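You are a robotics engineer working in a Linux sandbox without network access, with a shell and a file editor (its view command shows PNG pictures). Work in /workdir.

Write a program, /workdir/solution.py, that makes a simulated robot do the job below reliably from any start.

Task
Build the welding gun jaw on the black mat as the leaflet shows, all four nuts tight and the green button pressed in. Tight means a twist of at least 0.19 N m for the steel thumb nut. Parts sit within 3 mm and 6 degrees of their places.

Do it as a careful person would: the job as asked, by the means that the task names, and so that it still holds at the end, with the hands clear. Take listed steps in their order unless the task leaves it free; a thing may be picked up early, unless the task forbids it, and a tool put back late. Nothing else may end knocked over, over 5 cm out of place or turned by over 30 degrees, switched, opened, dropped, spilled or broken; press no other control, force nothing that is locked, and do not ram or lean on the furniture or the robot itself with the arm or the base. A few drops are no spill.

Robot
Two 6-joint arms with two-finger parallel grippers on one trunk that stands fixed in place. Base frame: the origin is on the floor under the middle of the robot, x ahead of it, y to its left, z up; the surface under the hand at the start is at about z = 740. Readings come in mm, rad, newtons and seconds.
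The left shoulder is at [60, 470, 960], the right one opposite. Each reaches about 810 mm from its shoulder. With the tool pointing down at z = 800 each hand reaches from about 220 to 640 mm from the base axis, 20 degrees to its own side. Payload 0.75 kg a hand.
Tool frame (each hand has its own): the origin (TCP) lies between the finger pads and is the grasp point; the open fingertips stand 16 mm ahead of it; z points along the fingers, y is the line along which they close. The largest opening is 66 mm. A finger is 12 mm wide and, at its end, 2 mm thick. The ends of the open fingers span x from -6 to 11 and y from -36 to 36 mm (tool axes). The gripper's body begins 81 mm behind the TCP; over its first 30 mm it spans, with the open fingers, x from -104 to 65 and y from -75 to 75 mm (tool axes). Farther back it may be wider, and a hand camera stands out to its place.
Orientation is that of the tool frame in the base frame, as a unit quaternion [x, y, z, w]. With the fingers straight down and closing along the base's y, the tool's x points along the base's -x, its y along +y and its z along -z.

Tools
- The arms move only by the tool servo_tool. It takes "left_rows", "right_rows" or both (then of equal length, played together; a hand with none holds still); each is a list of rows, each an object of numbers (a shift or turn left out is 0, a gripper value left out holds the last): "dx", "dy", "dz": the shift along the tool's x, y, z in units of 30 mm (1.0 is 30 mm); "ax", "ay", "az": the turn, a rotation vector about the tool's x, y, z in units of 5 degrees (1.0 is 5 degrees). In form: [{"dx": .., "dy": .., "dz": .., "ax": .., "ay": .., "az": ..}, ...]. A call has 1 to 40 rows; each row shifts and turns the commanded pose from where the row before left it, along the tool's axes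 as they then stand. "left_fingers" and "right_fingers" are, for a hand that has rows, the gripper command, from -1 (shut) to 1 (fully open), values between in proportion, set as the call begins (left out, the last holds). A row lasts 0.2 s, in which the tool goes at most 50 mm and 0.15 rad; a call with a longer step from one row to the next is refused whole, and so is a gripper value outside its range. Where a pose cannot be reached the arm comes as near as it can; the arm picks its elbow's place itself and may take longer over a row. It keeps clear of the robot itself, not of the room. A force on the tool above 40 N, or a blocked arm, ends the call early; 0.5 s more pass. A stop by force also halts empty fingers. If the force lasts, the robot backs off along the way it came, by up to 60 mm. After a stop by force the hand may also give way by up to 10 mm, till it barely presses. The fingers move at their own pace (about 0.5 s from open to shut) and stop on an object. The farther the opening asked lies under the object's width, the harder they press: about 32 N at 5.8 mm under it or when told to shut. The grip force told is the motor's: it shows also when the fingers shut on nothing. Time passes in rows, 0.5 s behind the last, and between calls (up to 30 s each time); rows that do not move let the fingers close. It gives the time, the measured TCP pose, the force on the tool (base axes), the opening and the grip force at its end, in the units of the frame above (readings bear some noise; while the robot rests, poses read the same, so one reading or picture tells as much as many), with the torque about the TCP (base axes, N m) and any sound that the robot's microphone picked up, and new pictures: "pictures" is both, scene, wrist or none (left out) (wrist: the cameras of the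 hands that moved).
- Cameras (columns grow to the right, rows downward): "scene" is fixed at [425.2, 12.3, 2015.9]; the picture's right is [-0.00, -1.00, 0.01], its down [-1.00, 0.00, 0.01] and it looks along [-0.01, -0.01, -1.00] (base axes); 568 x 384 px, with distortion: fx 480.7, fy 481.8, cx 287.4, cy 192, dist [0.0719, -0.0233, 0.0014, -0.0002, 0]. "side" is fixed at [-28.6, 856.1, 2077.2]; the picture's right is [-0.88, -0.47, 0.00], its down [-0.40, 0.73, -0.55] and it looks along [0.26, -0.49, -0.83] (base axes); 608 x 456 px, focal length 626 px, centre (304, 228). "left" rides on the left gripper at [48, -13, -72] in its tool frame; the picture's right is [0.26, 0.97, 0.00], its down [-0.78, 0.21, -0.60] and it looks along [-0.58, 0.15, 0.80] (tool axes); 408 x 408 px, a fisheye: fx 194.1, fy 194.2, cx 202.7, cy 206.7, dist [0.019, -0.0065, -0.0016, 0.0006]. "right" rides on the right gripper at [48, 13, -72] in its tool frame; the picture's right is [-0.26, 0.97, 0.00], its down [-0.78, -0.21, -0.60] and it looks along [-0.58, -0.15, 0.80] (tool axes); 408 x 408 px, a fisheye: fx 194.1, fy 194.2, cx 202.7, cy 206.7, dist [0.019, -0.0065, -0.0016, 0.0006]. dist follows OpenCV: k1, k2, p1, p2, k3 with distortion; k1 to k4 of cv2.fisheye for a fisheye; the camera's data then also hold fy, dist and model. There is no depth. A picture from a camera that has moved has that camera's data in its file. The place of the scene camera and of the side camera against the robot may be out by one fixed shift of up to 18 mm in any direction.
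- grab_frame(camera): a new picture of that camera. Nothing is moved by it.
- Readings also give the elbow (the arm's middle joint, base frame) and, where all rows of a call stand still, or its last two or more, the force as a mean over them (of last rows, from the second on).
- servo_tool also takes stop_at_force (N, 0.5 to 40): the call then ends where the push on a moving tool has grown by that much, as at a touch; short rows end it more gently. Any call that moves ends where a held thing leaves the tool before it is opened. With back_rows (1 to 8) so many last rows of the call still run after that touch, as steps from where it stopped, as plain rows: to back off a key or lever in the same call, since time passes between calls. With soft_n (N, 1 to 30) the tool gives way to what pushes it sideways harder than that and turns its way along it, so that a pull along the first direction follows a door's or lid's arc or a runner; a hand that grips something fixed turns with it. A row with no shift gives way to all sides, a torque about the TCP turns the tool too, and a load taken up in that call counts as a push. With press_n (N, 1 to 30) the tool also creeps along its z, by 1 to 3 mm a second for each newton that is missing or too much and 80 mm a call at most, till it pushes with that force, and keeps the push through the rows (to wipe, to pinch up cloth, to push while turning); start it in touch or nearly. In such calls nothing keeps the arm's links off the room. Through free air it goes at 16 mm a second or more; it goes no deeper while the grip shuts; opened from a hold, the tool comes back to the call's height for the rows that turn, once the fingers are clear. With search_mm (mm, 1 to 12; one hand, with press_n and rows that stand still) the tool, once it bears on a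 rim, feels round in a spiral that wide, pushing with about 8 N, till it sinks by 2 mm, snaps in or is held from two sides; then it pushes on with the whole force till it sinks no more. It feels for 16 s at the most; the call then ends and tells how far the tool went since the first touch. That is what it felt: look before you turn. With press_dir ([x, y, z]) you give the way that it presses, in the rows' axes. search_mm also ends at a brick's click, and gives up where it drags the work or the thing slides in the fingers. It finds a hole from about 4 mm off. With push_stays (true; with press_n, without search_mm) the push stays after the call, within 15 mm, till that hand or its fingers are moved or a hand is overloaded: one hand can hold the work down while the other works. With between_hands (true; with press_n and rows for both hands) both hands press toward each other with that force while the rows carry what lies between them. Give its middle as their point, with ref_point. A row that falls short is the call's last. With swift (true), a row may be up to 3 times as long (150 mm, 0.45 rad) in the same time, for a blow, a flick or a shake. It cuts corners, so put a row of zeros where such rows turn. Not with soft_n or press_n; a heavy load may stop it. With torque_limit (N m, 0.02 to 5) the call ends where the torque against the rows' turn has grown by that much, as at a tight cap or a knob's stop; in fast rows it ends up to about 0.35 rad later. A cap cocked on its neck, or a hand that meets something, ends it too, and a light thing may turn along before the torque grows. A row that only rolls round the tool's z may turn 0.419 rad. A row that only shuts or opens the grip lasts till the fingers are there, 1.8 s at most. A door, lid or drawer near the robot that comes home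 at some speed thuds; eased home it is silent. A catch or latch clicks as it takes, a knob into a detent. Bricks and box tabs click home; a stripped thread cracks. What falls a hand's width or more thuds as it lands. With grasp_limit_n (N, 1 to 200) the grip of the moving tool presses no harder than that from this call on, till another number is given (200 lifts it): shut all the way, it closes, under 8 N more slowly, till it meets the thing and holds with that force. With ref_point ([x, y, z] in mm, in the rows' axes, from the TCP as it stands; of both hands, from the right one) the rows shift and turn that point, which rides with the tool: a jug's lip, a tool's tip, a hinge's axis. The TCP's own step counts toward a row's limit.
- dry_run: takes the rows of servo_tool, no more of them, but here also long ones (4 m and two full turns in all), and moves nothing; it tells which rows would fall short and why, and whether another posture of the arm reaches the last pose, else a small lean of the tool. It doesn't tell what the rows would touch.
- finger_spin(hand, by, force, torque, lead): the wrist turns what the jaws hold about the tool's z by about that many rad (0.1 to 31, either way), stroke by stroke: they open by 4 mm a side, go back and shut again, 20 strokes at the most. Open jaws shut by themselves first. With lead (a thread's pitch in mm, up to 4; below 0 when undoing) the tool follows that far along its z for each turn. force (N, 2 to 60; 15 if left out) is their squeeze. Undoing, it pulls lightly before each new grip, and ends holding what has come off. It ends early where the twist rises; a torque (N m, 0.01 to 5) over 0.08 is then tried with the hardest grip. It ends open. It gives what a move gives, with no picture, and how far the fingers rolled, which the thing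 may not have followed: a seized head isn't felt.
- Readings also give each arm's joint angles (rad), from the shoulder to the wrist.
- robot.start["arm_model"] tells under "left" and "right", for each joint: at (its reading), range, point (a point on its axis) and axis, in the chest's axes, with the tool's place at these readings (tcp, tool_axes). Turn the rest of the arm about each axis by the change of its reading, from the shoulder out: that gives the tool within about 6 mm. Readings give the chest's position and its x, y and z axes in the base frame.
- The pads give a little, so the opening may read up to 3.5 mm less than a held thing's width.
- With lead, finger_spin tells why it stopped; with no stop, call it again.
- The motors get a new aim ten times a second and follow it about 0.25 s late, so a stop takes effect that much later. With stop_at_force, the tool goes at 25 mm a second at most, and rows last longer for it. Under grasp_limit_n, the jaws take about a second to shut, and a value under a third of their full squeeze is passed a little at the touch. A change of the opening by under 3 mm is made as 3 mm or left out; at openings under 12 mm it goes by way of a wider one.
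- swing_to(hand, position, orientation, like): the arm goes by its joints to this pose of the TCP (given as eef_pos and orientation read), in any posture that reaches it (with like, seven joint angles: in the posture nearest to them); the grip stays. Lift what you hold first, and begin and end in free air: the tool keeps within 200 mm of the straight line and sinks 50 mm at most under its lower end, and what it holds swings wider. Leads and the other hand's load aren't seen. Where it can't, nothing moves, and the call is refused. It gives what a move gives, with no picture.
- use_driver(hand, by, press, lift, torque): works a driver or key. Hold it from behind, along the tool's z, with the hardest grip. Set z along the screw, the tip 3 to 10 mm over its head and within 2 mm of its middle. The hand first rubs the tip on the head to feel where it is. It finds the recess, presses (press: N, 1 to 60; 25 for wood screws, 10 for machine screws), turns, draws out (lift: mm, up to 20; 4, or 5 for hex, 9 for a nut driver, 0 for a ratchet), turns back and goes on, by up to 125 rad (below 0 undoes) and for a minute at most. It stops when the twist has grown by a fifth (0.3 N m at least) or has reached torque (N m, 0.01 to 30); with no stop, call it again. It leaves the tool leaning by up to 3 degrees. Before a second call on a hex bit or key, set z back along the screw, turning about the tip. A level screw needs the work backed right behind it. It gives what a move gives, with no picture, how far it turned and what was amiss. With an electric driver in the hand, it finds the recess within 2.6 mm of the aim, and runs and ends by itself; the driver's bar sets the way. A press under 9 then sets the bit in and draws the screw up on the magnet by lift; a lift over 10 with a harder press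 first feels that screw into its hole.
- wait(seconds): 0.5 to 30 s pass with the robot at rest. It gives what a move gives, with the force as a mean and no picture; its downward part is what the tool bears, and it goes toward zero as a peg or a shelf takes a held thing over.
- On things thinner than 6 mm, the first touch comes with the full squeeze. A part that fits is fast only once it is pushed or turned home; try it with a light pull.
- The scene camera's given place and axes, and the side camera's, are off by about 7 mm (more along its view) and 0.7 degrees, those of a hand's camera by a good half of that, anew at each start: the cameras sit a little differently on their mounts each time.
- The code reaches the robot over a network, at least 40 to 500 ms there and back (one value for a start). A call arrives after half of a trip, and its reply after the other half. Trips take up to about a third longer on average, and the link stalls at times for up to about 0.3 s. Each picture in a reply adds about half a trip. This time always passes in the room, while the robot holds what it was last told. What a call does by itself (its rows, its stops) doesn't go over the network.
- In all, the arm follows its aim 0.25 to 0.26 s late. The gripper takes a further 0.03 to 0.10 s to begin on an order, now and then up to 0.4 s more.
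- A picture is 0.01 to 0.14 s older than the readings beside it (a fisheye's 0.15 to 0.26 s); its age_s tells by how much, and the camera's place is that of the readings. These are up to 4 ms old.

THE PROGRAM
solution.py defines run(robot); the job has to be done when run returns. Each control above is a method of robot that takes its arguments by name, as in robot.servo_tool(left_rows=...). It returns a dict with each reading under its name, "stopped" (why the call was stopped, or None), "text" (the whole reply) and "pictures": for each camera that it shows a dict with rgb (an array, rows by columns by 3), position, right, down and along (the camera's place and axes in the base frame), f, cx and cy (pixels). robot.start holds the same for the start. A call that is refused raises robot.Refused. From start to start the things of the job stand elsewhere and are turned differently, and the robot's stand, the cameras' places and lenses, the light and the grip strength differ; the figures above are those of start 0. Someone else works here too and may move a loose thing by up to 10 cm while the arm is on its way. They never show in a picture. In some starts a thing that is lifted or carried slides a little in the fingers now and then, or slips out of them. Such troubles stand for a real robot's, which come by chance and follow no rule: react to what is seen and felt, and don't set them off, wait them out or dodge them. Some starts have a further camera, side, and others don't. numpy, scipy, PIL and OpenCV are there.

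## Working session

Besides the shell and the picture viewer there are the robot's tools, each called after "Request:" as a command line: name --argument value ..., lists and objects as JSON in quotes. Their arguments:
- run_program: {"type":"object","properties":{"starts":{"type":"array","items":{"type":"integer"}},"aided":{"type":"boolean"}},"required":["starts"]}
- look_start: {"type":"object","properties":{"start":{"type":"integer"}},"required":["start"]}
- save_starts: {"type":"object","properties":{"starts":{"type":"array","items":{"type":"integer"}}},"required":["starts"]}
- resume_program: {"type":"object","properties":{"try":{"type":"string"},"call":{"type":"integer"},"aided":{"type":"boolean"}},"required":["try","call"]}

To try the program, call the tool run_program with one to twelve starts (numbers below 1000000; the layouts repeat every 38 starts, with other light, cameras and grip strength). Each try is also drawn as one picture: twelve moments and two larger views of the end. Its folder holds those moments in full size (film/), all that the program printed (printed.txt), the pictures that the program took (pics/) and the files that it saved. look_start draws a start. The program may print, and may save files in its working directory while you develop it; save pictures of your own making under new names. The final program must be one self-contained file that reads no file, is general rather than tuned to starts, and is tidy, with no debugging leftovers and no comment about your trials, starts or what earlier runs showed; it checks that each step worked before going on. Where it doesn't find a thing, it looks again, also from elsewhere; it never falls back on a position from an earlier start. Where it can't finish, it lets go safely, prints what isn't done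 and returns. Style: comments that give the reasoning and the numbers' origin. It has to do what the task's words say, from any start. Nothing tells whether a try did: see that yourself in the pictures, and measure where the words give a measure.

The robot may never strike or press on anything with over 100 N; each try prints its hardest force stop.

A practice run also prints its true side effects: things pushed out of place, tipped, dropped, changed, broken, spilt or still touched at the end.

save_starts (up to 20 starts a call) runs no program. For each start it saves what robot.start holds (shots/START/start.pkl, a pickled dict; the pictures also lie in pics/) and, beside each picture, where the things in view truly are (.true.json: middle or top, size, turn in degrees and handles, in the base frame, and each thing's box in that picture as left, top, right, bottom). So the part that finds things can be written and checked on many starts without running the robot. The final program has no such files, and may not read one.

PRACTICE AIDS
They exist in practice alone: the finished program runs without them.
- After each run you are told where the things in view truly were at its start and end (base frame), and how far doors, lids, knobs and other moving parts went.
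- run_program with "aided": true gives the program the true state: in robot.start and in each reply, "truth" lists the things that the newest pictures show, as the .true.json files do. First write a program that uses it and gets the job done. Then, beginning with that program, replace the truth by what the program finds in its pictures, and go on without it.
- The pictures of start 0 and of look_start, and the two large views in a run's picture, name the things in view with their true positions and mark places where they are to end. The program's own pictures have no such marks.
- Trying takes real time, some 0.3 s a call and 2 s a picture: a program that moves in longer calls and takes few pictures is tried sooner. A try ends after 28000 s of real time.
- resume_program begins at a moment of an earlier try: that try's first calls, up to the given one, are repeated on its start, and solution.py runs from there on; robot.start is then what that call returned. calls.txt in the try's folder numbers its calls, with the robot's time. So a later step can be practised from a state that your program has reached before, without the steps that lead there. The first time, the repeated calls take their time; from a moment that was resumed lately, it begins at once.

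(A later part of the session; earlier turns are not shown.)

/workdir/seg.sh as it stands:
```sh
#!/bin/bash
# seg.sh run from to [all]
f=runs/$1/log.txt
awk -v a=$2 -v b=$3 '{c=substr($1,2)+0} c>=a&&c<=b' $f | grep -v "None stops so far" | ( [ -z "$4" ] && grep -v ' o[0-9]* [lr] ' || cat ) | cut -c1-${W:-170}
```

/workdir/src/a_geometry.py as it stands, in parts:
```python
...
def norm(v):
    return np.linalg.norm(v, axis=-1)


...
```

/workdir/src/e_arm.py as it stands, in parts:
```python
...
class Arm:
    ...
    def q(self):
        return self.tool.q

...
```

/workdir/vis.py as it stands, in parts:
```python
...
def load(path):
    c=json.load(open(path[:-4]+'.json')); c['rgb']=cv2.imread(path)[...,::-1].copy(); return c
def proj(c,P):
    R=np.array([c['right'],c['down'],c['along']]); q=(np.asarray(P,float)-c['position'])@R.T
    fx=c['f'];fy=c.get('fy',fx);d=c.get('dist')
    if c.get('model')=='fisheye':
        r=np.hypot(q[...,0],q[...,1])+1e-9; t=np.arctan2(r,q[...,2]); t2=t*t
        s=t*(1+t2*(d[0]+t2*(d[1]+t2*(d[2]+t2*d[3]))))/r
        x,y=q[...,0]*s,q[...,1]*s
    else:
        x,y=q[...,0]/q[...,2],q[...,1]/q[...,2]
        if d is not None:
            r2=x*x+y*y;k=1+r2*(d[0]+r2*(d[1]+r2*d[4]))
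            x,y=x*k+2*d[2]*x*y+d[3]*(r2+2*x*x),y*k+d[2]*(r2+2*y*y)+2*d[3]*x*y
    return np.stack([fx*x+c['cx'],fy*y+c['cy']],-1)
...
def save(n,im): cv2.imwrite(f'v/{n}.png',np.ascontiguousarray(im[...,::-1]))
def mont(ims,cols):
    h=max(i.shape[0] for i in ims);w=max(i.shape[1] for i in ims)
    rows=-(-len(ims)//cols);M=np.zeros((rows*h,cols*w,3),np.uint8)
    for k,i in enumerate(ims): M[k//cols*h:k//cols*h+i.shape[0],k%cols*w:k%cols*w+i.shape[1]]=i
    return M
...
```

```bash
cd /workdir && sed -n 175,362p src/i_hands.py; grep "confirm white sleeve\|SEARCH\|TROUBLE" runs/056_start102/log.txt | cut -c1-150 | awk '{ if ($0 !~ /\[\] cpu/) print }' | head -40
```

```text
            for _ in range((8, 20, 8)[k] * (kind in SMALL)):
                scene.unknown = scene.unexplained(scene.unknown)
                doubtful = [thing for thing in scene.all(*SMALL) if thing.doubtful]
                if real() > known or not (doubtful or scene.unknown):
                    break
                if not doubtful:
                    place = scene.unknown.pop(0)
                    doubtful = [scene.put(kind, kind.resting(np.eye(3), *place[:2], place[2] - 8), scene.LOOSE)]
                    doubtful[0].doubtful = True
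                self.examine(doubtful[0])
            if real() > known:
                self.misses[kind] = 0
                return
        self.misses[kind], scene.phantoms = misses + 1, []
        raise Trouble(f"the {kind.name} was not found")

    def take_stock(self):
        """Makes sure that every part is known before any is touched, since the hands can only keep clear of those."""
        scene = self.scene
        for thing in scene.all(*SMALL):
            if thing.doubtful:
                self.examine(thing)
        self.lost = [(kind, None) for kind in scene.lacking((*MOVABLE, TRAY))]
        return True

    def lose(self, thing):
        self.scene.drop_views()
        self.scene.forget(thing)
        self.lost.append((thing.kind, np.r_[thing.middle[:2], TABLE + 15]))

    def close_on(self, thing, leg):
        """Closes the fingers on a thing as a leg of a plan says."""
        arm, start = leg["arm"], leg["start"]
        grip = inverse(leg["seen at"]) @ start["tool"]
        arm.tried.append(start["tool"])
        self.travel(arm, thing.T @ grip, picture=True, opening=start["opening"])
        seen = self.track(thing, [self.look(arm, thing)], 0.5)
        self.scene.drop_views()
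        if not seen or norm(thing.T[:3, 3] - leg["seen at"][:3, 3]) > 8:
            raise Trouble(f"the {thing.kind.name} has moved")
        arm.follow(arm.line(shifted(thing.T @ grip, 10 * along_pads(thing.T @ grip)), thing.T @ grip), 12, picture=True, free=False)
        self.glance(arm)
        miss = lambda: gap(arm.T, thing.T @ grip)[:3] @ arm.T[:3, :3]
        if (abs(miss()) > (1.5, 2.5, 1.0)).any():
            arm.follow(arm.line(thing.T @ grip), 12, free=False)
        if (abs(miss()) > (5, 7, 7.5 if thing.kind in (STRAIGHT, HOOKED, TOP) else 5)).any():
            raise Trouble(f"the hand does not get at the {thing.kind.name}")
        arm.servo([{}] * 3, opening=0)
        thing.missed += arm.width < 3
        if thing.missed > 1 and thing.kind in SMALL:
            self.scene.phantoms.append((thing.kind, thing.middle))
            self.lose(thing)
        if not -3.5 < arm.width - leg["width"] < 2.5:
            raise Trouble(f"the fingers shut to {arm.width:.0f} mm on the {thing.kind.name}")

    def take_hold(self, arm, thing):
        """The pads have centred the thing and squared it to themselves; the rest of its pose stays as seen."""
        arm.held, arm.held_width, arm.tool.payload, thing.sure = thing, arm.width, thing.kind.mass, False
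        arm.source = dict(part=thing.T, tool=arm.T, rise=1.0, opening=arm.width + 10)
        thing.hang_on(arm.tool)
        thing.loosen(about_middle(thing.kind, thing.local, spread((0.5, 3, 0.5), (3, 1, 3))))
        R, point = thing.local[:3, :3], np.array([PAD_X, 0, TIP_Z - 5])
        if thing.kind.profile:
            centre = thing.local[:3, 3] + R[:, 2] * (R[:, 2] @ (point - thing.local[:3, 3]))
            square = [R[:, 2]]
        else:
            place = min((thing.local @ place for place, *_ in thing.kind.grips), key=lambda T: norm(T[:3, 3] - point) - 200 * abs(T[1, 1]))
            centre, square = place[:3, 3], [place[:3, 0], place[:3, 2]]
        J = np.zeros((1 + len(square), len(self.scene.P)))
        J[:, thing.slot] = [carry(centre - thing.local[:3, 3])[1]] + [np.r_[0, 0, 0, np.cross(axis, Y)] for axis in square]
        self.scene.observe(J, -np.r_[centre[1], np.array(square)[:, 1]], np.r_[0.3, [0.7 * DEG] * len(square)])

    def held_grip(self, arm):
        """The grip as it has turned out, in the form that the planner takes."""
        thing = arm.held
        if thing.kind.profile:
            side = thing.local[1, :3]
            thing.local = thing.local @ flat_pose(0, 0, 0, np.arctan2(-side[0], side[1]))
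        return dict(T=inverse(thing.local)[None], width=np.array([arm.width + 1]), cost=np.zeros(1))

    def let_go(self, arm, opening, parent=None):
        thing, arm.held, arm.tool.payload = arm.held, None, 0.0
        thing.hang_on(parent)
        arm.servo([{}] * 3, opening=opening)
        arm.droop[:] = 0
        return thing

    def lift(self, arm, height):
        """Raises the hand. A part that is too heavy so far out is first drawn nearer along the bench, the freest way."""
        T, ways = arm.T, []
        excess = lambda shift: arm.tool.strain(shifted(T, shift), arm.tool.payload) - arm.heavy - 0.3
        if arm.held and excess(0 * Z) > 0:
            ground, cloud = self.ground(arm), arm.held.cloud[::3]
            for turn in (0, 25, -25, 50, -50):
                shifts = np.outer(-5 * np.arange(1, 30), rot(Z * turn * DEG) @ arm.radial(T[:3, 3]))
                shifts = shifts[:1 + sum(excess(shift) > 0 for shift in shifts)]
                hits = sum((ground.under(cloud + shift, 3) > cloud[:, 2] + 5).sum() for shift in shifts)
                ways.append((hits + len(shifts), shifts[-1]))
            arm.follow(arm.line(shifted(T, min(ways, key=lambda way: way[0])[1] + 2 * Z)), 8, free=False)
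        arm.follow(arm.line(shifted(arm.T, height * Z)), 15, picture=True, free=False)
        self.glance(arm)

    def bring(self, arm, stops):
        """Takes the held part to above one of stops and gives the leg's end, or None if it can't be put there as it is held.

        A grip never turns out quite as planned, and the part may swing on the way.
        """
        thing = arm.held
        for _ in range(3):
            leg = Planner(self.scene, self.arms, thing).plan(stops, (), self.held_grip(arm), [arm], 4)
            if not leg:
                break
            grip = thing.local
            self.travel(arm, leg["end"]["tool"], picture=True)
            seen = thing in self.glance(arm).used or thing.kind in SMALL  # a small one may hardly show against the fingers
            if seen and norm(gap(grip, thing.local)[3:]) < 6 * DEG:
                return leg["end"]
        return None

    def put_down(self, arm, end):
        thing = arm.held
        target = end["part"] @ inverse(thing.local)
        try:
            arm.follow(arm.line(shifted(target, (6 + end["rise"]) * Z), shifted(target, (end["rise"] - 0.5) * Z)), 10, free=False)
        except Trouble:  # it has met something or slipped out, and is best left there
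            self.lose(self.let_go(arm, end["opening"]))
            raise
        self.let_go(arm, end["opening"]).legs += 1
        thing.reset(end["part"], about_middle(thing.kind, end["part"], RESTING + spread((2, 2, 0.5), (0, 0, 3))))
        arm.follow(arm.line(shifted(arm.T, 25 * along_pads(arm.T))), 15, free=False)

    def set_aside(self, arm):
        """Lays the held part on a free spot. If it hangs too askew for that, it goes back to where it came from."""
        thing = arm.held
        end = self.bring(arm, Planner(self.scene, self.arms, thing).spots(thing.middle))
        if not end:
            end = arm.source
            self.travel(arm, end["tool"])
            thing.local = inverse(end["tool"]) @ end["part"]  # the bench levels it again
        self.put_down(arm, end)

    def recover(self):
        """After a mishap: gets the busy hand up and empty."""
        arm = self.busy
        self.scene.drop_views()
        if arm is None:
            return
        arm.servo([{}] * 2)
        arm.aim = None
        if arm.emptied:
            self.lose(self.let_go(arm, OPEN / 2))
        elif not arm.held:
            arm.servo([{}] * 3, opening=arm.width + 8)
        try:
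            self.lift(arm, max(self.ground(arm).rise(arm, arm.T), 40))
        except Trouble:  # what does not come up stays behind, but is not let fall
            if arm.held and not arm.emptied:
                cloud = arm.held.cloud
                above = (cloud[:, 2] - self.ground(arm).under(cloud, 2)).min()
                arm.follow(arm.line(shifted(arm.T, -max(above - 2, 0) * Z)), 10, free=False)
            if arm.held:
                self.lose(self.let_go(arm, arm.width + 10))
            raise
        if arm.held:
            self.set_aside(arm)

    def persist(self, step, *arguments, patience=8):
        """Repeats a step until it says that it is done, clearing up after each mishap."""
        mishaps = []
        for _ in range(3 * patience):
            try:
                if self.upset:
                    self.recover()
                self.upset = False
                while self.lost:
                    kind, near = self.lost.pop()
                    if self.scene.lacking([kind]):
                        self.search(kind, near)
                if step(*arguments):
                    return
            except Trouble as trouble:
                self.upset = True
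                mishaps.append(str(trouble))
                if len(mishaps) >= patience:
                    break
        raise Trouble("; ".join(dict.fromkeys(mishaps)) or "the step came to no end")
[30 124s]   SEARCH brown washer None
[32 133s]   SEARCH white sleeve None
[46 188s]   confirm white sleeve False [ 420. -372.  755.] [('nut', 3, 0.38, 57)] cpu1.0
[54 218s]   confirm white sleeve False [358. 200. 755.] [('spacer', -4, 0.36, 55)] cpu0.5
[56 224s]   confirm white sleeve False [358. 168. 755.] [('spacer', -3, 0.36, 55)] cpu0.5
[95 374s]   confirm white sleeve False [305. 149. 749.] [('nut', 27, 0.47, 99), ('nut', 17, 0.38, 1), ('nut', 17, 0.35, 51), ('pin', 17, 0.46, 42), ('
[109 428s]   confirm white sleeve False [ 254. -228.  763.] [('nut', 14, 0.44, 60), ('nut', 8, 0.47, 122), ('nut', 7, 0.24, 36), ('nut', 6, 0.43, 48)]
[115 456s]   confirm white sleeve False [326. 146. 777.] [('pin', 15, 0.39, 54), ('nut', 14, 0.41, 60), ('nut', 12, 0.43, 54), ('pin', 10, 0.51, 148),
[117 462s]   confirm white sleeve False [324. 116. 777.] [('washer', 11, 0.26, 64), ('nut', 1, 0.35, 124)] cpu0.7
[119 469s]   confirm white sleeve False [322.  86. 777.] [('nut', 5, 0.39, 126), ('washer', -3, 0.33, 63)] cpu0.6
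[121 475s]   confirm white sleeve False [321.  56. 777.] [('nut', 14, 0.32, 60), ('pin', 13, 0.88, 24), ('nut', 12, 0.31, 31), ('nut', 9, 0.31, 118), 
[123 482s]   confirm white sleeve False [319.  26. 777.] [('nut', 12, 0.37, 123), ('washer', -14, 0.29, 67)] cpu0.7
[129 515s]   confirm white sleeve False [252. 390. 777.] [('spacer', 18, 0.71, 0), ('nut', 17, 0.48, 63), ('nut', 16, 0.47, 57), ('nut', 14, 0.59, 180
[131 525s]   confirm white sleeve False [253. 365. 777.] [('pin', 5, 0.4, 52), ('sleeve', -5, 0.42, 57)] cpu0.7
[133 536s]   confirm white sleeve False [636. 206. 755.] [('nut', -3, 0.31, 86)] cpu0.3
[139 556s]   confirm white sleeve False [660. 206. 755.] [('nut', -6, 0.29, 95)] cpu0.3
[172 689s]   confirm white sleeve False [ 260. -288.  763.] [('pin', 9, 0.47, 89), ('nut', 8, 0.49, 81), ('nut', 7, 0.47, 28), ('nut', 7, 0.46, 54), (
[174 697s]   confirm white sleeve False [ 298. -206.  763.] [('washer', 6, 0.27, 68), ('pin', 6, 0.52, 152), ('pin', 5, 0.39, 68), ('pin', 3, 0.41, 32
[180 718s]   confirm white sleeve False [416. 310. 763.] [('pin', 2, 0.27, 179), ('pin', 1, 0.52, 158)] cpu1.3
[182 728s]   confirm white sleeve False [536. 136. 755.] [('nut', -5, 0.28, 58)] cpu0.6
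[186 748s]   confirm white sleeve False [ 234. -212.  763.] [('washer', 6, 0.28, 57), ('washer', -13, 0.42, 39)] cpu0.8
[190 764s]   TROUBLE the white sleeve was not found
[212 824s]   confirm white sleeve True [323. 344. 754.] [('sleeve', 70, 0.89, 1)] cpu0.7
[224 850s]   SEARCH white sleeve None
[234 889s]   confirm white sleeve False [ 308. -304.  763.] [('washer', 3, 0.26, 59), ('pin', 2, 0.45, 150)] cpu0.7
[242 919s]   confirm white sleeve False [ 260. -328.  755.] [('pin', 8, 0.55, 83), ('pin', 5, 0.34, 84), ('pin', 5, 0.38, 63)] cpu0.7
[286 1086s]   confirm white sleeve False [307. 148. 748.] [('nut', 26, 0.4, 29), ('nut', 25, 0.47, 98), ('pin', 23, 0.4, 54), ('nut', 21, 0.51, 128), 
[304 1151s]   confirm white sleeve False [325. 146. 777.] [('nut', 15, 0.46, 63), ('nut', 13, 0.31, 123), ('pin', 10, 0.26, 79), ('nut', 8, 0.32, 53),
[306 1158s]   confirm white sleeve False [324. 116. 777.] [('nut', 2, 0.35, 125), ('washer', -3, 0.34, 67)] cpu0.7
[308 1164s]   confirm white sleeve False [322.  86. 777.] [('nut', -2, 0.37, 126)] cpu0.7
[310 1171s]   confirm white sleeve False [321.  56. 777.] [('nut', 19, 0.26, 33), ('nut', 14, 0.31, 58), ('pin', 14, 0.27, 82), ('nut', 13, 0.3, 115),
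[312 1178s]   confirm white sleeve False [319.  26. 777.] [('nut', -3, 0.35, 125)] cpu0.8
[318 1211s]   confirm white sleeve False [252. 390. 777.] [('spacer', 20, 0.71, 1), ('nut', 16, 0.46, 59), ('nut', 14, 0.41, 37), ('nut', 13, 0.41, 53
[320 1221s]   confirm white sleeve False [253. 365. 777.] [('pin', 1, 0.31, 58), ('sleeve', -5, 0.37, 58)] cpu0.7
[328 1248s]   confirm white sleeve False [650. 206. 755.] [('nut', 8, 0.23, 55), ('pin', 2, 0.24, 72)] cpu0.3
[330 1258s]   confirm white sleeve False [412. 308. 763.] [('pin', 1, 0.19, 180), ('pin', -1, 0.5, 157)] cpu1.3
```

```bash
cd /workdir && ls runs/056_start84 | tail -12; ls runs/056_start84/pics | wc -l; ls runs/056_start84/pics | sed -n 5,30p | tr '\n' ' '; cat mo.py; cat ck.py; sed -n 1,60p dv.py
```

```text
o227.jpg
o228.jpg
o229.jpg
o230.jpg
o231.jpg
o232.jpg
o233.jpg
o234.jpg
pics
printed.txt
solution.py
survey.pkl
526
000_scene.json 000_scene.png 000_side.json 000_side.png 004_left.json 004_left.png 005_left.json 005_left.png 007_left.json 007_left.png 008_left.json 008_left.png 010_left.json 010_left.png 011_left.json 011_left.png 013_left.json 013_left.png 014_left.json 014_left.png 016_left.json 016_left.png 017_left.json 017_left.png 019_left.json 019_left.png import sys,cv2,vis,glob
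# mo.py run "3 4 5" [x0 x1 y0 y1] [cols]
run=(glob.glob('runs/'+sys.argv[1])+glob.glob('runs/'+sys.argv[1]+'*'))[0];c=list(map(int,sys.argv[3].split())) if len(sys.argv)>3 else [200,620,100,520]
ims=[]
for k in sys.argv[2].split():
    im=cv2.imread(f'{run}/o{int(k):03d}.jpg')[c[2]:c[3],c[0]:c[1],::-1].copy();cv2.putText(im,k,(4,16),0,.6,(255,255,0),2);ims.append(im)
vis.save('a',vis.mont(ims,int(sys.argv[4]) if len(sys.argv)>4 else 4))
"""from ck import * ; B=load('013_start20',call) : offline access to a checkpoint with the present sources"""
import glob,os
os.environ.setdefault('OPENBLAS_NUM_THREADS','1')
exec(compile(''.join(open(f).read() for f in sorted(glob.glob('/workdir/src/*.py')))+open('/workdir/dv.py').read(),'all','exec'))
import sys as _s;Dev.log=_s.stdout
import vis
def load(run,call=None):
    fs=sorted(glob.glob(f'/workdir/runs/{run}/ck_{call or "*"}_*.pkl'),key=lambda f:int(f.split('ck_')[1].split('_')[0]))
    u=UP(open(fs[-1],'rb'));u.robot=None;B=u.load()[0];upgrade(B);return B
# dev harness: logs, overlays, checkpoints for resume
import pickle,time,os,re,sys,traceback,glob,copyreg
np.set_printoptions(precision=2,suppress=True,linewidth=170)
KINDS={k.name:k for k in list(globals().values()) if isinstance(k,Kind)}
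class Dev:
    calls=0;n=0;B=None;log=None;t=0;t0=time.time();limit=3800;upto=-1
def say(*a):
    if Dev.log is None: Dev.log=open('log.txt','w')
    print(f'[{Dev.calls} {Dev.t:.0f}s]',*a,file=Dev.log,flush=True)
def extra(r): return ' | '.join(l for l in r['text'].split('\n') if not re.match(r'(left|right|chest|time)[_ :]',l))
def d6(v): return np.r_[v[:3],v[3:]/DEG]
class Abort(Exception): pass
class Counted:
    def __init__(s,r): s.r=r;s.start=r.start;s.Refused=r.Refused
    def __getattr__(s,n):
        def f(**k):
            if Dev.t>Dev.limit or Dev.t>1100+110*sum(x.done for x in Dev.B.seats)+150*sum(x.done for x in Dev.B.seats[15:]) or Dev.upto>0 and Dev.B.seats[Dev.upto].done if Dev.B else 0: raise Abort('time')
            if n!='dry_run': Dev.calls+=1
            r=getattr(s.r,n)(**k);Dev.t=r.get('time',Dev.t)
            if extra(r) and not re.match('stops so far: [0-9]+(, the hardest at [0-9]+ N)?$',extra(r)) or r.get('stopped'): say('   REPLY',n,r.get('stopped'),extra(r)[:400])
            return r
        return f
class PK(pickle.Pickler):
    def persistent_id(s,o):
        if isinstance(o,Kind) and o.name in KINDS: return('k',o.name)
        if isinstance(o,Shape):
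            for k in KINDS.values():
                if k.shape is o: return('s',k.name)
        if isinstance(o,Counted): return('r',0)
        if isinstance(o,type) and globals().get(o.__name__) is o and o.__module__==Kind.__module__: return('c',o.__name__)
        if o is Tool.Errors: return('e',0)
class UP(pickle.Unpickler):
    def persistent_load(s,p):
        return {'k':lambda:KINDS[p[1]],'s':lambda:KINDS[p[1]].shape,'r':lambda:s.robot,'c':lambda:globals()[p[1]],'e':lambda:Tool.Errors}[p[0]]()
def checkpoint(B,tag=''):
    for a in B.arms: a.reply={k:v for k,v in a.reply.items() if k!='pictures'}
    B.scene.answers=None
    PK(open(f'ck_{Dev.calls}_{Dev.t:.1f}.pkl','wb')).dump((B,Dev.calls,[[round(x,3) for x in B.last['%s_joint angles'%h]] for h in('left','right')] if hasattr(B,'last') else None));tag and say('CHECKPOINT',tag)
def restore(robot):
    t=robot.start['time']
    if t<1: return None
    fs=sorted(glob.glob(f'/workdir/runs/*/ck_*_{t:.1f}.pkl'),key=os.path.getmtime)
    if not fs:
        fs=sorted(glob.glob(f'/workdir/runs/*/ck_*.pkl'),key=lambda f:abs(float(f[:-4].split('_')[-1])-t))[:6]
    best=None
    for f in fs:
        u=UP(open(f,'rb'));u.robot=robot;B,c,_=u.load();e=sum(abs(a.angles(robot.start)-a.q).sum() for a in B.arms)
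        if best is None or e<=best[0]: best=(e,B,c,f)
    e,B,Dev.calls,f=best;say('restored',f,e)
    upgrade(B)
    for a in B.arms: a.read(robot.start)
    return B
def overlay(S,v,tag=''):
    im=cv2.resize(v.rgb,None,fx=2,fy=2,interpolation=cv2.INTER_CUBIC)
    for _,t,L in S.sightings(v,S.things,least=1):
        for p in v.pixels(L['points'])[::2]: cv2.circle(im,tuple(np.round(((p+.5)*2-.5)*4).astype(int)),3,(0,255,0) if t is v.arm.held else (255,0,255),-1,cv2.LINE_AA,2)
    cv2.imwrite(f'o{Dev.n:03d}.jpg',im[...,::-1],[cv2.IMWRITE_JPEG_QUALITY,80]);Dev.n+=1
def spy(cls,name,after=None,before=None):
    f=getattr(cls,name)
    def g(self,*a,**k):
```

```bash
cd /workdir && cat runs/056_start84/pics/004_left.json | head -c 700; echo; cat vis.py | head -30; cat > crop.py <<'EOF'
import sys,json,glob,cv2,numpy as np,vis
# crop.py run x y z [maxcall] [n] [half]
run=sys.argv[1];P=np.array(list(map(float,sys.argv[2:5])));mc=int(sys.argv[5]) if len(sys.argv)>5 else 9999;N=int(sys.argv[6]) if len(sys.argv)>6 else 12;H=int(sys.argv[7]) if len(sys.argv)>7 else 70
c0=int(sys.argv[8]) if len(sys.argv)>8 else 0
out=[]
for f in sorted(glob.glob(f'runs/{run}/pics/*.json')):
    n=f.split('/')[-1][:-5]
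    if 'scene' in n or 'side' in n or not c0<=int(n.split('_')[0])<=mc: continue
    c=json.load(open(f));d=P-c['position'];q=np.array([d@c['right'],d@c['down'],d@c['along']])
    th=np.arctan2(np.hypot(q[0],q[1]),q[2])
    px=np.array([c['cx'],c['cy']])+c['f']*th*q[:2]/np.hypot(q[0],q[1])
    if 15<px[0]<393 and 15<px[1]<330: out.append((np.linalg.norm(d),n,px))
out=sorted(sorted(out,key=lambda e:e[0])[:N],key=lambda e:e[1]);ims=[]
for d,n,px in out:
    im=cv2.imread(f'runs/{run}/pics/{n}.png')[...,::-1];im=cv2.copyMakeBorder(im,H,H,H,H,0);x,y=np.rint(px).astype(int)
    im=cv2.resize(im[y:y+2*H,x:x+2*H],(280,280),interpolation=cv2.INTER_CUBIC).copy();cv2.putText(im,f'{n[:5]} {d:.0f}',(4,16),0,.5,(255,255,0),2);ims.append(im)
vis.save('a',vis.mont(ims,4))
EOF
python3 crop.py 056_start84 225 384 773 93 12 && cp v/a.png v/b.png && python3 crop.py 056_start102 206 314 755 93 12
```

```text
{"position": [333.6, 584.1, 957.3], "right": [-0.6769, 0.7361, 0.0012], "down": [0.5887, 0.5405, 0.6011], "along": [0.4418, 0.4075, -0.7992], "f": 194.1, "cx": 202.7, "cy": 206.7, "fy": 194.2, "dist": [0.019, -0.0065, -0.0016, 0.0006], "model": "fisheye", "age_s": 0.155}
import numpy as np, cv2, json
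def load(path):
    c=json.load(open(path[:-4]+'.json')); c['rgb']=cv2.imread(path)[...,::-1].copy(); return c
def proj(c,P):
    R=np.array([c['right'],c['down'],c['along']]); q=(np.asarray(P,float)-c['position'])@R.T
    fx=c['f'];fy=c.get('fy',fx);d=c.get('dist')
    if c.get('model')=='fisheye':
        r=np.hypot(q[...,0],q[...,1])+1e-9; t=np.arctan2(r,q[...,2]); t2=t*t
        s=t*(1+t2*(d[0]+t2*(d[1]+t2*(d[2]+t2*d[3]))))/r
        x,y=q[...,0]*s,q[...,1]*s
    else:
        x,y=q[...,0]/q[...,2],q[...,1]/q[...,2]
        if d is not None:
            r2=x*x+y*y;k=1+r2*(d[0]+r2*(d[1]+r2*d[4]))
            x,y=x*k+2*d[2]*x*y+d[3]*(r2+2*x*x),y*k+d[2]*(r2+2*y*y)+2*d[3]*x*y
    return np.stack([fx*x+c['cx'],fy*y+c['cy']],-1)
def plane(c,o,u,v,w,h,res):
    a,b=np.meshgrid(np.arange(0,w,res),np.arange(0,h,res))
    P=np.array(o)+a[...,None]*np.array(u)+b[...,None]*np.array(v)
    m=proj(c,P).astype(np.float32)
    return cv2.remap(c['rgb'],m[...,0],m[...,1],cv2.INTER_CUBIC)
def save(n,im): cv2.imwrite(f'v/{n}.png',np.ascontiguousarray(im[...,::-1]))
def mont(ims,cols):
    h=max(i.shape[0] for i in ims);w=max(i.shape[1] for i in ims)
    rows=-(-len(ims)//cols);M=np.zeros((rows*h,cols*w,3),np.uint8)
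    for k,i in enumerate(ims): M[k//cols*h:k//cols*h+i.shape[0],k%cols*w:k%cols*w+i.shape[1]]=i
    return M
def ray(c,uv):
    uv=np.asarray(uv,float);fx=c['f'];fy=c.get('fy',fx);d=c.get('dist')
    x,y=(uv[...,0]-c['cx'])/fx,(uv[...,1]-c['cy'])/fy
```

View /workdir/v/b.png

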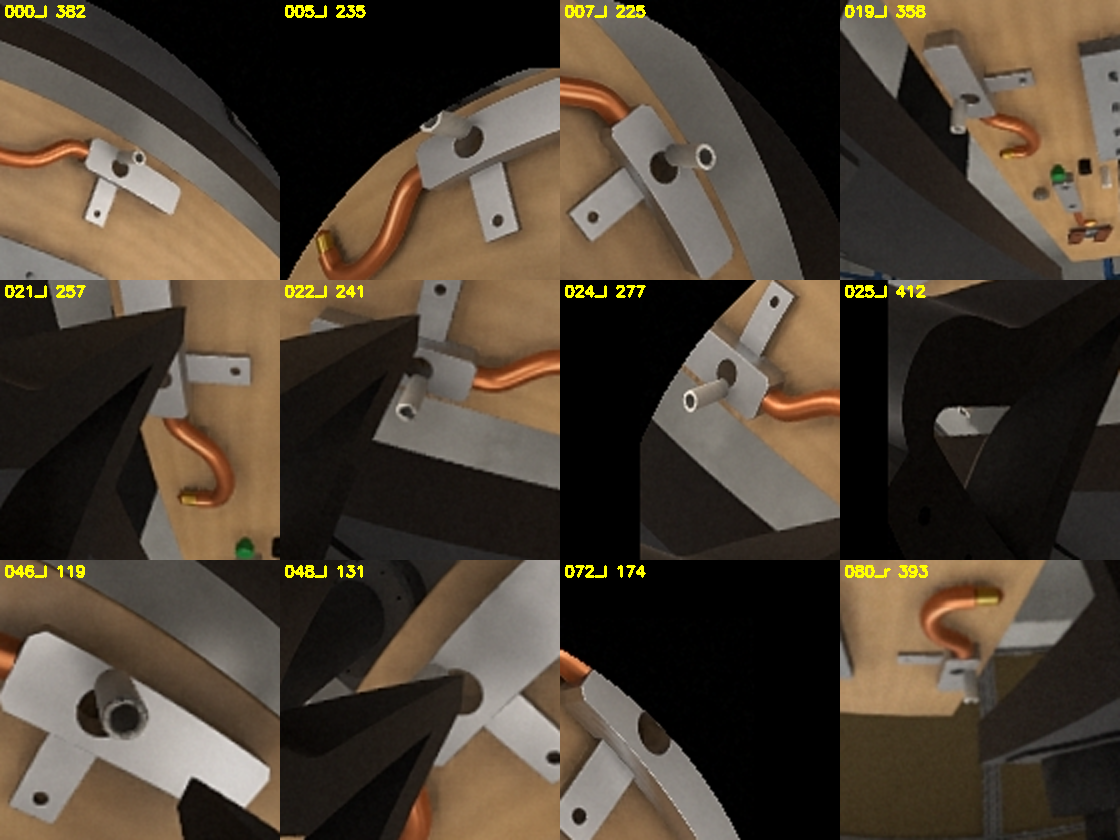

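View /workdir/v/a.png

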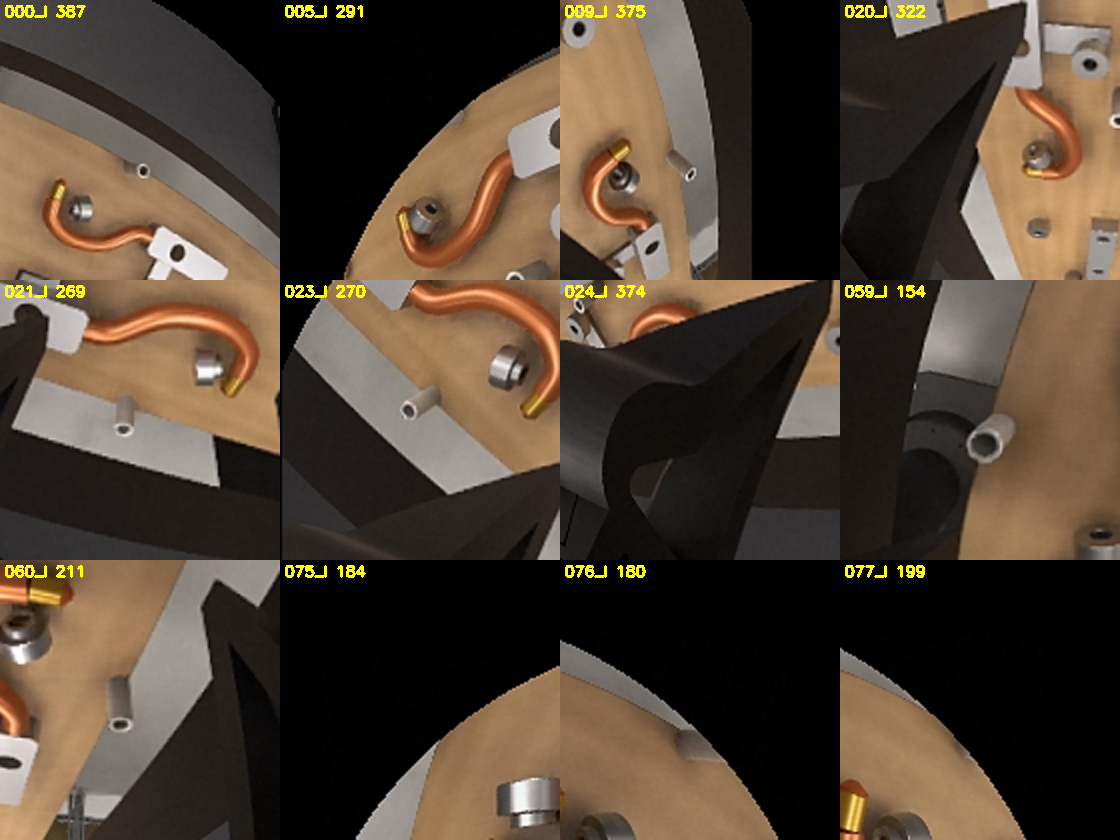

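```bash
cd /workdir && ./seg.sh 056_start98 120 300 | cut -c1-165 | head -130
```

```text
[124 382s]   plan left g0 cost 1.23 tilt 0 q6 30 open 46 rise 0.1  -> GOAL [406. 121. 751.] tilt 0 q6 41 open 46 rise 0.0  cpu0.1
[129 400s]   hold w28.9 mid [ 3.91 -0.01 16.3 ] left 33.1
[130 402s]   plan left g4 cost 1.02  -> GOAL [406. 121. 751.] tilt 0 q6 41 open 46 rise 0.0  cpu0.0
[132 407s]      gate 38.0 h 75.3 miss [ 0.81  2.05  0.22 -0.06  0.15]
[133 408s]      gate 38.0 h 67.3 miss [ 0.19  0.55  0.02  0.07 -0.36]
[134 411s]      gate 38.0 h 41.5 miss [ 0.4   0.14 -0.3   0.05  0.04]
[135 413s]      gate 38.0 h 33.9 miss [-0.24  0.63 -0.11  0.2  -0.08]
[136 415s]      gate 38.0 h 18.3 miss [-0.97 -0.58 -0.35  0.27  0.06]
[137 416s]      gate 38.0 h 8.0 miss [-0.91 -0.65 -0.02  0.35  0.21]
[139 420s]   RESULT [-0.78 -0.76 -0.04] z 8.0 tilt 0.6 base [403.66 169.01] -86.5
[139 420s]   plan left g0 cost 1.28 tilt 1 q6 39 open 46 rise 0.0  -> GOAL [374. 150. 751.] tilt 1 q6 39 open 46 rise 0.0  cpu0.2
[139 420s]   workplace [-31.79  28.09  -0.02   0.     0.     0.  ] cpu4.1
[139 420s]   plan left g1.5 cost 1.09 tilt 0 q6 -79 open 40 rise 0.0  -> GOAL [242.  95. 740.] tilt 0 q6 -79 open 40 rise 0.0  cpu0.3
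[139 420s]   plan left g1.5 cost 1.06 tilt 7 q6 47 open 40 rise 0.0  -> GOAL [292. 195. 745.] tilt 7 q6 47 open 40 rise 0.0  cpu0.1
[139 420s]   plan left g1.5 cost 1.05 tilt 6 q6 -4 open 40 rise 0.0  -> GOAL [527. 295. 765.] tilt 6 q6 -4 open 40 rise 0.0  cpu0.1
[139 420s]   plan left g1.5 cost 1.11 tilt 9 q6 5 open 30 rise 0.0  -> GOAL [577. 220. 740.] tilt 9 q6 5 open 30 rise 0.0  cpu0.1
[139 420s]   plan left g1.5 cost 1.02 tilt 3 q6 -7 open 40 rise 0.1  -> GOAL [472. 294. 765.] tilt 3 q6 -7 open 40 rise 0.1  cpu0.1
[139 420s]   make_room True cpu1.0
[139 420s] SLIDE [-31.79  28.09  -0.02   0.    -0.     0.  ]
[139 420s]   plan left g0 cost 1.28 tilt 1 q6 39 open 46 rise 0.0  -> GOAL [374. 150. 751.] tilt 1 q6 39 open 46 rise 0.0  cpu0.2
[146 437s]   slide True [-0.78 -1.43  0.06  0.02 -0.01  0.67]
[146 437s] SEAT 5 straight arm wall 836 cpu 83
[148 444s]   plan left g0 cost 1.21 tilt 7 q6 -145 open 46 rise 0.0  -> GOAL [373. 199. 757.] tilt 8 q6 -136 open 46 rise 1.0  cpu0.0
[152 453s]   hold w29.6 mid [21.46 -4.27 15.69] left 33.6
[152 453s]   lift strain 9.7 loads 9.7 at [278.  68. 761.]
[153 455s]   plan left g4 cost 1.10  -> GOAL [373. 199. 757.] tilt 8 q6 -136 open 47 rise 0.0  cpu0.0
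[155 461s]      gate 38.0 h 74.8 miss [-0.47  2.84  0.53 -0.3  -0.34]
[156 462s]      gate 38.0 h 66.4 miss [-0.11 -1.11 -0.02  0.24  0.09]
[157 464s]      gate 38.0 h 43.2 miss [ 1.11  1.67 -0.09 -0.38  0.03]
[158 466s]      gate 38.0 h 38.5 miss [1.32 1.89 0.49 0.04 0.02]
[158 466s]      wobble
[159 471s]      gate 38.0 h 39.1 miss [ 1.06  2.27  0.62  0.55 -0.06]
[160 474s]      gate 38.0 h 40.5 miss [ 1.27  1.49  0.11  1.12 -0.32]
[161 476s]      gate 38.0 h 39.5 miss [1.4  1.21 0.21 3.74 0.34]
[161 476s]      wobble
[162 480s]      gate 38.0 h 39.5 miss [1.36 0.74 0.61 4.49 0.59]
[163 483s]      gate 38.0 h 39.8 miss [ 0.02 -0.92 -0.23  5.53  0.07]
[164 488s]      gate 38.0 h 32.8 miss [0.25 1.26 0.25 0.2  0.16]
[165 491s]      gate 38.0 h 16.2 miss [-1.8   0.31 -0.49  0.12  0.18]
[166 492s]      gate 38.0 h 15.7 miss [-0.26  0.95 -0.19 -0.03  0.15]
[166 492s]      wobble
[167 496s]      gate 38.0 h 15.3 miss [ 0.84  1.28 -0.39 -0.11  0.03]
[169 500s]   RESULT [0.13 0.41 1.51] z 17.5 tilt 2.0 base [373.2  196.78] -86.9
[169 500s] SEAT 6 hooked arm wall 922 cpu 85
[171 510s]   plan NONE cpu0.1
[171 510s]   plan left g0 cost 3.96 tilt 8 q6 -12 open 38 rise 0.0  -> spot [411. 589. 740.] tilt 8 q6 68 open 38 rise 0.0  cpu0.3
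[175 521s]   hold w21.7 mid [ 12.75 -36.65  12.87] left 32.8
[175 521s]   lift strain 5.2 loads 5.3 at [273. 403. 759.]
[176 522s]   plan left g4 cost 1.09  -> GOAL [411. 589. 740.] tilt 9 q6 66 open 39 rise 0.0  cpu0.0
[182 539s]   plan left g0 cost 1.35 tilt 15 q6 -3 open 48 rise 0.0  -> GOAL [430.  80. 757.] tilt 15 q6 -129 open 48 rise 0.4  cpu0.0
[186 547s]   hold w31.5 mid [ 16.87 -22.01  17.96] left 32.9
[186 547s]   lift strain 8.4 loads 8.4 at [396. 583. 761.]
[187 549s]   plan left g4 cost 1.23  -> GOAL [430.  80. 757.] tilt 15 q6 -129 open 48 rise 0.1  cpu0.0
[189 558s]      gate 38.0 h 66.8 miss [ 0.61 -0.43 -0.31  0.04  0.03]
[190 560s]      gate 38.0 h 41.6 miss [ 0.9   0.82  0.16 -0.09  0.12]
[191 562s]      gate 38.0 h 37.1 miss [ 1.36  1.17 -0.04  1.31  0.16]
[191 562s]      wobble
[192 568s]      gate 38.0 h 32.0 miss [-0.16  0.39 -0.11  2.25  0.41]
[193 569s]      gate 38.0 h 18.8 miss [-0.05  0.38  0.14  2.07  0.21]
[194 571s]      gate 38.0 h 14.5 miss [-0.56 -0.39  0.05  2.28  0.15]
[196 574s]   RESULT [-0.46 -0.54  0.16] z 16.7 tilt 6.5 base [373.34 196.88] -87.4
[196 574s] SEAT 7 white washer wall 1006 cpu 88
[198 582s]   confirm white washer True [525. 445. 769.] [('washer', 197, 0.47, 18), ('washer', 190, 0.82, 0), ('washer', 140, 0.33, 53)] cpu1.1
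[198 582s]   plan left g0 cost 1.08 tilt 0 q6 -3 open 64 rise 0.0  -> GOAL [429.  79. 778.] tilt 0 q6 26 open 64 rise 0.6  cpu0.2
[201 590s]   hold w46.7 mid [ 2.4   0.   11.33] left 32.7
[202 592s]   plan left g4 cost 1.04  -> GOAL [429.  79. 778.] tilt 2 q6 24 open 64 rise 0.1  cpu0.0
[204 599s]      gate 38.0 h 66.9 miss [ 0.19  0.02 -0.06 -0.21 -0.15]
[205 601s]      gate 38.0 h 41.5 miss [-0.84 -0.67  0.13 -0.1   0.01]
[206 603s]      gate 38.0 h 31.8 miss [ 0.63  0.15  0.25  0.55 -0.28]
[208 606s]   RESULT [-0.43 -0.15 -1.25] z 33.4 tilt 6.2 base [373.16 198.25] -87.3
[208 606s] SEAT 8 brown strip wall 1046 cpu 90
[212 623s]   plan right g0 cost 2.65 tilt 38 q6 -25 open 46 rise 0.0  -> GOAL [375. 151. 778.] tilt 38 q6 125 open 46 rise 2.0  cpu0.1
[212 623s]   plan right g0 cost 2.45 tilt 0 q6 -53 open 46 rise 0.0  -> spot [290. -10. 740.] tilt 0 q6 -4 open 46 rise 0.0  cpu2.5
[215 633s]   hold w28.9 mid [ 2.66  0.01 16.32] right 33.2
[216 635s]   plan right g4 cost 1.04  -> GOAL [290. -10. 740.] tilt 0 q6 -5 open 46 rise 0.0  cpu0.0
[222 653s]   plan left g0 cost 1.22 tilt 0 q6 48 open 46 rise 0.0  -> GOAL [376. 151. 778.] tilt 0 q6 42 open 46 rise 0.0  cpu0.1
[228 672s]   hold w28.9 mid [ 1.91  0.02 14.84] left 33.0
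[229 674s]   plan left g4 cost 1.02  -> GOAL [376. 151. 778.] tilt 0 q6 42 open 46 rise 0.0  cpu0.0
[231 680s]      gate 38.0 h 73.4 miss [-0.09 -0.18 -0.29 -0.18  0.09]
[232 681s]      gate 38.0 h 66.8 miss [ 0.47 -0.9   0.34 -0.26 -0.13]
[233 683s]      gate 38.0 h 40.8 miss [-0.16 -0.85 -0.14 -0.27 -0.2 ]
[234 686s]      gate 38.0 h 31.9 miss [-0.58 -0.53 -0.14  0.05  0.28]
[236 689s]   RESULT [-0.06 -1.33  2.97] z 37.4 tilt 4.8 base [372.94 198.03] -87.1
[236 689s] SEAT 9 air cylinder wall 1122 cpu 95
[238 696s]   SQUARE True lever [120.74 100.54  21.04] yaw -1.3 cyl -86.6
[242 712s]   plan NONE cpu0.0
[242 712s]   plan right g0 cost 2.34 tilt 0 q6 -66 open 41 rise 0.0  -> spot [310.  38. 740.] tilt 0 q6 -4 open 41 rise 0.0  cpu0.4
[245 721s]   hold w25.5 mid [11.85 -0.    9.01] right 32.6
[245 721s]   lift strain 7.8 loads 7.7 at [ 429. -285.  763.]
[246 723s]   plan right g4 cost 1.05  -> GOAL [310.  38. 740.] tilt 0 q6 -4 open 42 rise 0.0  cpu0.0
[252 738s]   SQUARE True lever [120.66 100.61  20.76] yaw -1.4 cyl -112.5
[254 746s]   plan left g0 cost 1.24 tilt 0 q6 48 open 41 rise 0.0  -> GOAL [473. 208. 751.] tilt 0 q6 50 open 32 rise 0.2  cpu0.1
[259 764s]   hold w25.5 mid [-6.26  0.    7.64] left 33.0
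[259 764s]   lift strain 10.1 loads 10.1 at [287. -13. 761.]
[260 767s]   plan left g4 cost 1.29  -> GOAL [473. 208. 751.] tilt 0 q6 50 open 34 rise 4.0  cpu0.0
[261 772s]    track air cylinder 0.64
[262 774s]    track air cylinder 0.64
[262 774s]      gate 57.0 h 74.1 miss [-1.02 -0.89 -0.8   0.12  0.08]
[263 776s]    track air cylinder 0.58
[263 776s]      gate 57.0 h 61.3 miss [-0.25  1.16 -0.51 -0.22 -0.37]
[264 778s]    track air cylinder 0.60
[264 778s]      gate 57.0 h 51.6 miss [-0.31  0.62  0.23  0.09  0.04]
[265 780s]    track air cylinder 0.62
[265 780s]      gate 57.0 h 34.3 miss [-0.26 -0.23 -0.05  0.35 -0.18]
[266 782s]    track air cylinder 0.63
[267 784s]    track air cylinder 0.61
[267 784s]      gate 57.0 h 18.5 miss [-0.54 -1.88  0.85  0.61  0.69]
[268 785s]    track air cylinder 0.67
[269 787s]    track air cylinder 0.68
[269 787s]      gate 57.0 h 10.5 miss [-0.28  0.39  1.42  0.61 -0.45]
[271 790s]    track air cylinder 0.63
[271 790s]   RESULT [0.07 0.03 1.58] z 10.0 tilt 1.0 base [372.87 197.05] -86.9
[271 790s] SEAT 10 black spacer wall 1227 cpu 101
[273 798s]   confirm black spacer True [604. 495. 748.] [('spacer', 118, 0.99, 0)] cpu0.3
[273 798s]   plan left g0 cost 1.10 tilt 0 q6 3 open 34 rise 0.0  -> GOAL [472. 208. 762.] tilt 0 q6 39 open 34 rise 0.0  cpu0.4
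[276 806s]   hold w16.7 mid [ 2.74 -0.01 12.15] left 33.6
[277 808s]    track black spacer 0.56
[277 808s]   plan left g4 cost 1.02  -> GOAL [472. 208. 762.] tilt 1 q6 39 open 34 rise 0.0  cpu0.0
[278 814s]    track black spacer 0.52
[279 816s]    track black spacer 0.52
[279 816s]      gate 57.0 h 60.2 miss [-1.44  0.87 -0.96 -0.15 -0.04]
[280 818s]    track black spacer 0.46
[280 818s]      gate 57.0 h 50.8 miss [-0.15  0.41 -0.24 -0.13 -0.03]
[281 820s]    track black spacer 0.00
[281 820s]      gate 57.0 h 34.0 miss [-0.23 -0.47  0.07 -0.2   0.65]
[282 822s]    track black spacer 0.00
[282 822s]      gate 57.0 h 19.3 miss [-0.14 -0.51 -0.02 -0.2   0.27]
[284 825s]    track black spacer 0.00
[286 832s]    track black spacer 0.00
[286 832s]   TROUBLE the black spacer does not sit right
```

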